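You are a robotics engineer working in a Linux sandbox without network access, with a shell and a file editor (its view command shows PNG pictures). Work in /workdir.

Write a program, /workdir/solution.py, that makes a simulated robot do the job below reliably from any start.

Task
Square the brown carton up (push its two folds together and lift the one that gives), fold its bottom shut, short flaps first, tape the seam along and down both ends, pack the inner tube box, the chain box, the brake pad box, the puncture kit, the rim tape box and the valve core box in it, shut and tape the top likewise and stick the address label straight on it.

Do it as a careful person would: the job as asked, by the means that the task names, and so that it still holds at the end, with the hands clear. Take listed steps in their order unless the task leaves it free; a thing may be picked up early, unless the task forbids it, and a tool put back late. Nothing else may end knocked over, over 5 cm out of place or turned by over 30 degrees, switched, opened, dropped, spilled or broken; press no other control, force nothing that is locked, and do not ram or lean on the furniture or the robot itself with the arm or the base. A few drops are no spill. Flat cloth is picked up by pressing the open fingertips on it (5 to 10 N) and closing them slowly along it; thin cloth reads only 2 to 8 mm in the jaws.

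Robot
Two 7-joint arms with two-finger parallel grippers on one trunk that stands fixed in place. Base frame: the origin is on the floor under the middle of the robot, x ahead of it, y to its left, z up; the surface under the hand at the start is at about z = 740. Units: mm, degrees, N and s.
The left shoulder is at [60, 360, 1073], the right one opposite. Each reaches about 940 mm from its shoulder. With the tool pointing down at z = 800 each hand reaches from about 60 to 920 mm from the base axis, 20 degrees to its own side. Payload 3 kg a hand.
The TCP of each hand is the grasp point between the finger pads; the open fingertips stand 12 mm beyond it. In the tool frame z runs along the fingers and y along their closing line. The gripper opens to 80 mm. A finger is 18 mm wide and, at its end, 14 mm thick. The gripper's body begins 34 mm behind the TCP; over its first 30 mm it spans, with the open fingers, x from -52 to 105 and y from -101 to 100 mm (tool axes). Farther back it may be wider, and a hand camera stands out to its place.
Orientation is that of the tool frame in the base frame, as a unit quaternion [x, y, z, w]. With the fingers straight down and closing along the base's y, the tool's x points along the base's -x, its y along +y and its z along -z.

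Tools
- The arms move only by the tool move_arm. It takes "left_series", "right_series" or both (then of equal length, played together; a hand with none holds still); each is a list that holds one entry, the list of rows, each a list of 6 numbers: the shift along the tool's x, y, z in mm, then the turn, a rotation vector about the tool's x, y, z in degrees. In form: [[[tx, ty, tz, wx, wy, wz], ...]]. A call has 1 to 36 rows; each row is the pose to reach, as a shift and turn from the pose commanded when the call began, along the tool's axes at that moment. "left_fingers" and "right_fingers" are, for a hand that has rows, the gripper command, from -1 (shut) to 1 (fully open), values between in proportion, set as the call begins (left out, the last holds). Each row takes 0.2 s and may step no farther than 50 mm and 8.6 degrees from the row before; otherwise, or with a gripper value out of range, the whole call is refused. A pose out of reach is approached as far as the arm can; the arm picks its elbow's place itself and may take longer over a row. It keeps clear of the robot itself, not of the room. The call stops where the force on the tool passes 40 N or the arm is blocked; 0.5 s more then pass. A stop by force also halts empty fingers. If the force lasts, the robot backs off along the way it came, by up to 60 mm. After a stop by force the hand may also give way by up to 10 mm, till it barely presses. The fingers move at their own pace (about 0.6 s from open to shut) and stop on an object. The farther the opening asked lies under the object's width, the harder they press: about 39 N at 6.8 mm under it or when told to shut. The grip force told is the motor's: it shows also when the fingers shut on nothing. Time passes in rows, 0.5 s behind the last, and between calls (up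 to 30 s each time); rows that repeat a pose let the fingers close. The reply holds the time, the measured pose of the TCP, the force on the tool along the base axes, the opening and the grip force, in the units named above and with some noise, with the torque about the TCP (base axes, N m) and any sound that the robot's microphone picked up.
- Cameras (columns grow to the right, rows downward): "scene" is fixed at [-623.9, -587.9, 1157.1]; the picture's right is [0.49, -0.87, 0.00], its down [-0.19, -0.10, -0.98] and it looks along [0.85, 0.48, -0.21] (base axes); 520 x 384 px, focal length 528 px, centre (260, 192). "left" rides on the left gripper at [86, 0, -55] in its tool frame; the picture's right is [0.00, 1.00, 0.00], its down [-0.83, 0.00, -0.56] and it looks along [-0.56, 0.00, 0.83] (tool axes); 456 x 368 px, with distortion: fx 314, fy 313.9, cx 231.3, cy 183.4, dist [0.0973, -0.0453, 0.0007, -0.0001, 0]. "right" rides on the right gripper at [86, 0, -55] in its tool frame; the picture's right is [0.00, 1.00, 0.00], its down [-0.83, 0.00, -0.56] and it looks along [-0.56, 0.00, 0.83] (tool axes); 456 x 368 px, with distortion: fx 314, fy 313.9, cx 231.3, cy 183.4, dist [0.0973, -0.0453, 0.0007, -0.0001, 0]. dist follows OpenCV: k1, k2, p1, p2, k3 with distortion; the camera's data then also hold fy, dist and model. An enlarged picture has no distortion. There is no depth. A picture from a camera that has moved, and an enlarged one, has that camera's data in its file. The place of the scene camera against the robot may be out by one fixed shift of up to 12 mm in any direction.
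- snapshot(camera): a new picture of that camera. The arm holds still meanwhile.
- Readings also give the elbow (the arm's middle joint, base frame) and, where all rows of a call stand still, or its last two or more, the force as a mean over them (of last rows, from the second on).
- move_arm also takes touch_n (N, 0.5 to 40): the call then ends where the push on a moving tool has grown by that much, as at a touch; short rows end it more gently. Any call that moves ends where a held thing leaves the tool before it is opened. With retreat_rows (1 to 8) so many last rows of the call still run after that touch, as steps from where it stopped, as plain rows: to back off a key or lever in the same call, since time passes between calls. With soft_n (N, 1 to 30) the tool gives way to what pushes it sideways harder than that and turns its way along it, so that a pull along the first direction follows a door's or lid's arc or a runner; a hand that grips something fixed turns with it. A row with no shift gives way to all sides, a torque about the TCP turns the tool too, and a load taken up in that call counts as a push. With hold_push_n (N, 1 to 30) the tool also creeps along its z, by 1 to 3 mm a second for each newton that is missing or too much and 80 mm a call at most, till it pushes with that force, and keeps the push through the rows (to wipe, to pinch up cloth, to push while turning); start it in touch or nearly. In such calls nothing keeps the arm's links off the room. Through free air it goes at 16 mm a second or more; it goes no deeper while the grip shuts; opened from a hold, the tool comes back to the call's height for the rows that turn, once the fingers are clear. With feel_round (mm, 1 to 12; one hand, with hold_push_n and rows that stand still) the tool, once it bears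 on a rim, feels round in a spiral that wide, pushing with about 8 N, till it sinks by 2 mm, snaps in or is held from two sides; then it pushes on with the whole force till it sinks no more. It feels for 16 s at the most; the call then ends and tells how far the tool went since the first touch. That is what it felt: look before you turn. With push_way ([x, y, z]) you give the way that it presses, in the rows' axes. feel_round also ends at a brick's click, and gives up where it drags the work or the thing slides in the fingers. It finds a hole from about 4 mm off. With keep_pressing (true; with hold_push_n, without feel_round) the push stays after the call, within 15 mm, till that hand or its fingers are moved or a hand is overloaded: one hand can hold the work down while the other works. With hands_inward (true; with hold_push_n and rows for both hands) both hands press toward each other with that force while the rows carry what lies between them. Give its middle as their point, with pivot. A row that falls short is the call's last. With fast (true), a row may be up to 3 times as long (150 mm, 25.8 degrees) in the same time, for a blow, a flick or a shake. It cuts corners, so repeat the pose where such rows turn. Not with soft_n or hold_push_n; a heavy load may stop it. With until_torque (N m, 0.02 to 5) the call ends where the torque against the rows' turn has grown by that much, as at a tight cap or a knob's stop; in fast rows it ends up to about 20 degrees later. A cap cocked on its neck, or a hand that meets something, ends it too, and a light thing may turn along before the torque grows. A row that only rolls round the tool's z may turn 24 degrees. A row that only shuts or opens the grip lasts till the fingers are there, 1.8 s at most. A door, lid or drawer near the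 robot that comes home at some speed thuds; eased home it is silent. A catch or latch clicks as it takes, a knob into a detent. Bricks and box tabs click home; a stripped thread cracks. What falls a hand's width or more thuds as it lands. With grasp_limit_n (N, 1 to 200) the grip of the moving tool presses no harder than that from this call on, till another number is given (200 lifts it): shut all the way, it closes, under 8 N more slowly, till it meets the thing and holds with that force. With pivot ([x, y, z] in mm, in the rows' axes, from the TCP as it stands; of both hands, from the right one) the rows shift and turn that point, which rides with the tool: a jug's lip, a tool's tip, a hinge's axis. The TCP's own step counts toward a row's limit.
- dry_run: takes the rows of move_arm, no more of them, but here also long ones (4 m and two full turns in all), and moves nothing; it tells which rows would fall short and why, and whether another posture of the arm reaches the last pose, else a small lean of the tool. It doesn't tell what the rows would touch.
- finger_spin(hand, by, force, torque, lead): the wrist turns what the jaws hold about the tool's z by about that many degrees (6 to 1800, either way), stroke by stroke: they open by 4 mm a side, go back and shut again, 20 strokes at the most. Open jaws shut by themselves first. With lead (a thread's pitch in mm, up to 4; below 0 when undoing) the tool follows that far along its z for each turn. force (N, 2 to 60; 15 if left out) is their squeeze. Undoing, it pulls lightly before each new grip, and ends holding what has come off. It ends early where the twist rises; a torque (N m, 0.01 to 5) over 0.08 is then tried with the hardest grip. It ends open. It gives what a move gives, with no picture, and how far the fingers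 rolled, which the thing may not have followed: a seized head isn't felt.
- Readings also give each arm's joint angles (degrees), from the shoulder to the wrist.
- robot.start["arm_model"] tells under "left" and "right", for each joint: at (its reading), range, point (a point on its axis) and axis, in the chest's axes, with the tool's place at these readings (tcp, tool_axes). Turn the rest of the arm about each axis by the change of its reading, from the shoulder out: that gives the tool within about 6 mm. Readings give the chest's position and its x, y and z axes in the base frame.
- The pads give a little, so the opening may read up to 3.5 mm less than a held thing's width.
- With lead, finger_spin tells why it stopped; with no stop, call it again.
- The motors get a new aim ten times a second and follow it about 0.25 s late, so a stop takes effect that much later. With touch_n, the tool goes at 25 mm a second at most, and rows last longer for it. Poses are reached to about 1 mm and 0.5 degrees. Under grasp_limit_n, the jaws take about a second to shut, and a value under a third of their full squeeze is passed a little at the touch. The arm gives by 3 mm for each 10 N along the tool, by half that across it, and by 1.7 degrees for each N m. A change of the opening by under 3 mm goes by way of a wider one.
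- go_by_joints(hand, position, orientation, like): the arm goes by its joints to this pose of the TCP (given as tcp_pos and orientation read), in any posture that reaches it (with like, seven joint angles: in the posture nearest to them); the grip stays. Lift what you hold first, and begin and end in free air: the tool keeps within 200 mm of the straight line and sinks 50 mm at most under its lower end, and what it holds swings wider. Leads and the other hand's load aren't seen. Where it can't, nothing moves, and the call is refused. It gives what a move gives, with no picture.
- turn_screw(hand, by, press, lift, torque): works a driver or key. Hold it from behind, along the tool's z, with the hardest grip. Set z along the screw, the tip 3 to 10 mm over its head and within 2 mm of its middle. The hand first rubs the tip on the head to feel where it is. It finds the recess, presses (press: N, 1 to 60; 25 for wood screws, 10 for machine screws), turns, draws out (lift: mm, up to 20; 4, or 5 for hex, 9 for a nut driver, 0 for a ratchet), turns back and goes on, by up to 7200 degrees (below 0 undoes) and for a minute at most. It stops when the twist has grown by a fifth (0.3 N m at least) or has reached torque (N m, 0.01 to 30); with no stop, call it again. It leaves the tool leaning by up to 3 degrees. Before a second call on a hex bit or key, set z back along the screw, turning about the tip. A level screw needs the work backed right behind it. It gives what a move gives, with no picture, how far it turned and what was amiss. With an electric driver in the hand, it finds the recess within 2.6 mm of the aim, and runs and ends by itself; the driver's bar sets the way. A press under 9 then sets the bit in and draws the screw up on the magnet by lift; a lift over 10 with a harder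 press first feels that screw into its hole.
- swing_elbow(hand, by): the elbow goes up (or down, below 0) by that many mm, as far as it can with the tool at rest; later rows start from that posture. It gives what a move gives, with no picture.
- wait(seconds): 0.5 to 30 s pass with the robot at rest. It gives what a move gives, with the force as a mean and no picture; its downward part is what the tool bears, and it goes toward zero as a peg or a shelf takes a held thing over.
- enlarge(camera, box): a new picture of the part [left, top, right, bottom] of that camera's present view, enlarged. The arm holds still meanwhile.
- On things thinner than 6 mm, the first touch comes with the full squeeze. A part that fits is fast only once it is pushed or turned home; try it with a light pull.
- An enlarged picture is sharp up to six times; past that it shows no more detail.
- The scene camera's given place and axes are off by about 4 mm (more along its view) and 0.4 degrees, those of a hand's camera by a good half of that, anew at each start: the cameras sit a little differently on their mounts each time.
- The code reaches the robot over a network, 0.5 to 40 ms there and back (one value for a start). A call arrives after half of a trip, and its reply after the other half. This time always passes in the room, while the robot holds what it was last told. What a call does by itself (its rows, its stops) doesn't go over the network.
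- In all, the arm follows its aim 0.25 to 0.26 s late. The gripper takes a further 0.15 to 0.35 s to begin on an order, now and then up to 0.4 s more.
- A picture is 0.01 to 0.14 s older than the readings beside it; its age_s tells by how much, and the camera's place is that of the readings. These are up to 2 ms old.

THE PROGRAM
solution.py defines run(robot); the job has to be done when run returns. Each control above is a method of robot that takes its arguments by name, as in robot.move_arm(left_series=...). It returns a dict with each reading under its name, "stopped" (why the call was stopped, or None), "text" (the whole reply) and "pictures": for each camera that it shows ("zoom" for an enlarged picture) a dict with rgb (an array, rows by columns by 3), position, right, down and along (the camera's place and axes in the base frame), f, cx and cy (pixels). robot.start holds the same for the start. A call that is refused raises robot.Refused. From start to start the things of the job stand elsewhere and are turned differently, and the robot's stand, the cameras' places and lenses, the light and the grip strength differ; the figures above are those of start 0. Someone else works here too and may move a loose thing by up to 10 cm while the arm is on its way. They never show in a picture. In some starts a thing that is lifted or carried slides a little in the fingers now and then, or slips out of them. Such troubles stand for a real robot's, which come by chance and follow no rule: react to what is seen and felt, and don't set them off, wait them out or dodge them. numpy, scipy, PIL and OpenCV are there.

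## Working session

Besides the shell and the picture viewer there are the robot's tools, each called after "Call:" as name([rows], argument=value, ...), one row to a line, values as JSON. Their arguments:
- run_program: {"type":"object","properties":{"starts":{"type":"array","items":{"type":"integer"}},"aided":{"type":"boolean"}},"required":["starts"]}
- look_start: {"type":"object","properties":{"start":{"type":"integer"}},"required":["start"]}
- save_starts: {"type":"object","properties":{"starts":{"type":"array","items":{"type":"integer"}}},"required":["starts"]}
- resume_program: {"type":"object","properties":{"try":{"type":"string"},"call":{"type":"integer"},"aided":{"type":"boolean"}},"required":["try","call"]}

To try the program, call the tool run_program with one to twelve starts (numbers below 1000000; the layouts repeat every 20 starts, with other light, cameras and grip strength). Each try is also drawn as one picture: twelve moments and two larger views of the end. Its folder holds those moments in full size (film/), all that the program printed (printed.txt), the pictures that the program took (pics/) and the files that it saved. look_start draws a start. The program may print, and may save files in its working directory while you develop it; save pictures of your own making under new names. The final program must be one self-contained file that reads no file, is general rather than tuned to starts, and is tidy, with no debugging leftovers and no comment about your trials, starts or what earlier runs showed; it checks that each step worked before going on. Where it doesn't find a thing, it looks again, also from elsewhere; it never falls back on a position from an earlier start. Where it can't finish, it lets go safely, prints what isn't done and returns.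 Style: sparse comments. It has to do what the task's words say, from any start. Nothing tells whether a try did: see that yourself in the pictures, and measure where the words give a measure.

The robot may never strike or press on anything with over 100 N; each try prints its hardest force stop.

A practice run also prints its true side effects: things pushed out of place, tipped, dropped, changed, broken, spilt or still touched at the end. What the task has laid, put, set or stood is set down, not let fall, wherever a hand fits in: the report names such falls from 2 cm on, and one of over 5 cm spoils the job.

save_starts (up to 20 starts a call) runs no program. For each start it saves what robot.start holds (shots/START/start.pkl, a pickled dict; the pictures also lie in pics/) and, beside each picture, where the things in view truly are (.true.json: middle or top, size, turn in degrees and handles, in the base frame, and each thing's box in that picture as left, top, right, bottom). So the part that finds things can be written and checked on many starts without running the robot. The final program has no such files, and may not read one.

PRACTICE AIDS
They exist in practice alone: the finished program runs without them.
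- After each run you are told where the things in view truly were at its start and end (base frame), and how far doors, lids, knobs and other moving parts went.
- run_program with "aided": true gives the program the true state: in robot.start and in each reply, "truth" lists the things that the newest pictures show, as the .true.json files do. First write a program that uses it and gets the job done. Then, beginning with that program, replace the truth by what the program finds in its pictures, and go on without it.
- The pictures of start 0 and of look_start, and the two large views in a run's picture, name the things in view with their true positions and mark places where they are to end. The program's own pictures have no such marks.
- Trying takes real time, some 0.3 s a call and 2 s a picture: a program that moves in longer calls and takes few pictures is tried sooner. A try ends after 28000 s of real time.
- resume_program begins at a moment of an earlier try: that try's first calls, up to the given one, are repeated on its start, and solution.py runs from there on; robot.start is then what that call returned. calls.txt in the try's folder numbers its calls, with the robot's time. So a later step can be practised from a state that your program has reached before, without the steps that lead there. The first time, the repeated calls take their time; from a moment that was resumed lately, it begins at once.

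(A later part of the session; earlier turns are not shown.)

View /workdir/tmp/v0.png

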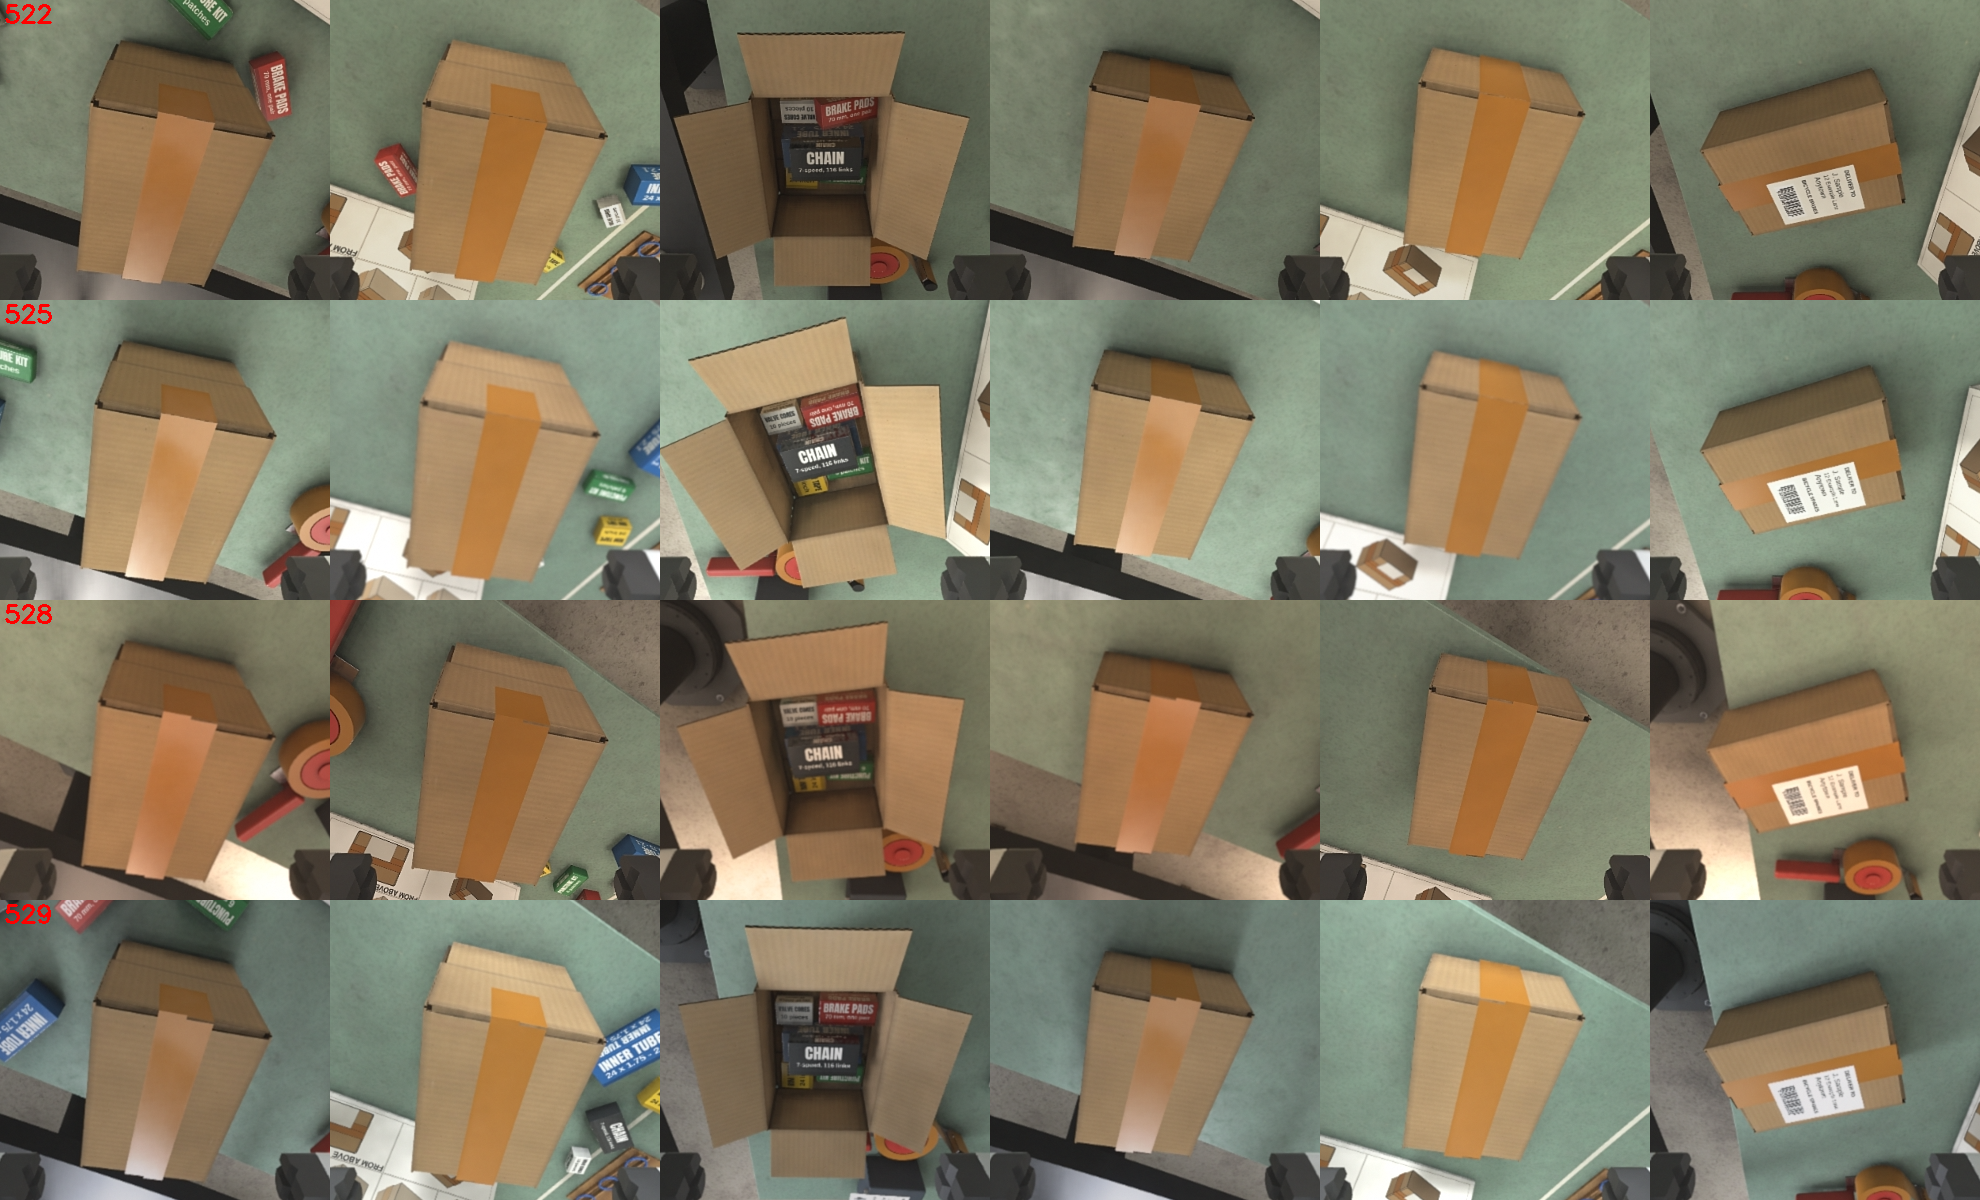

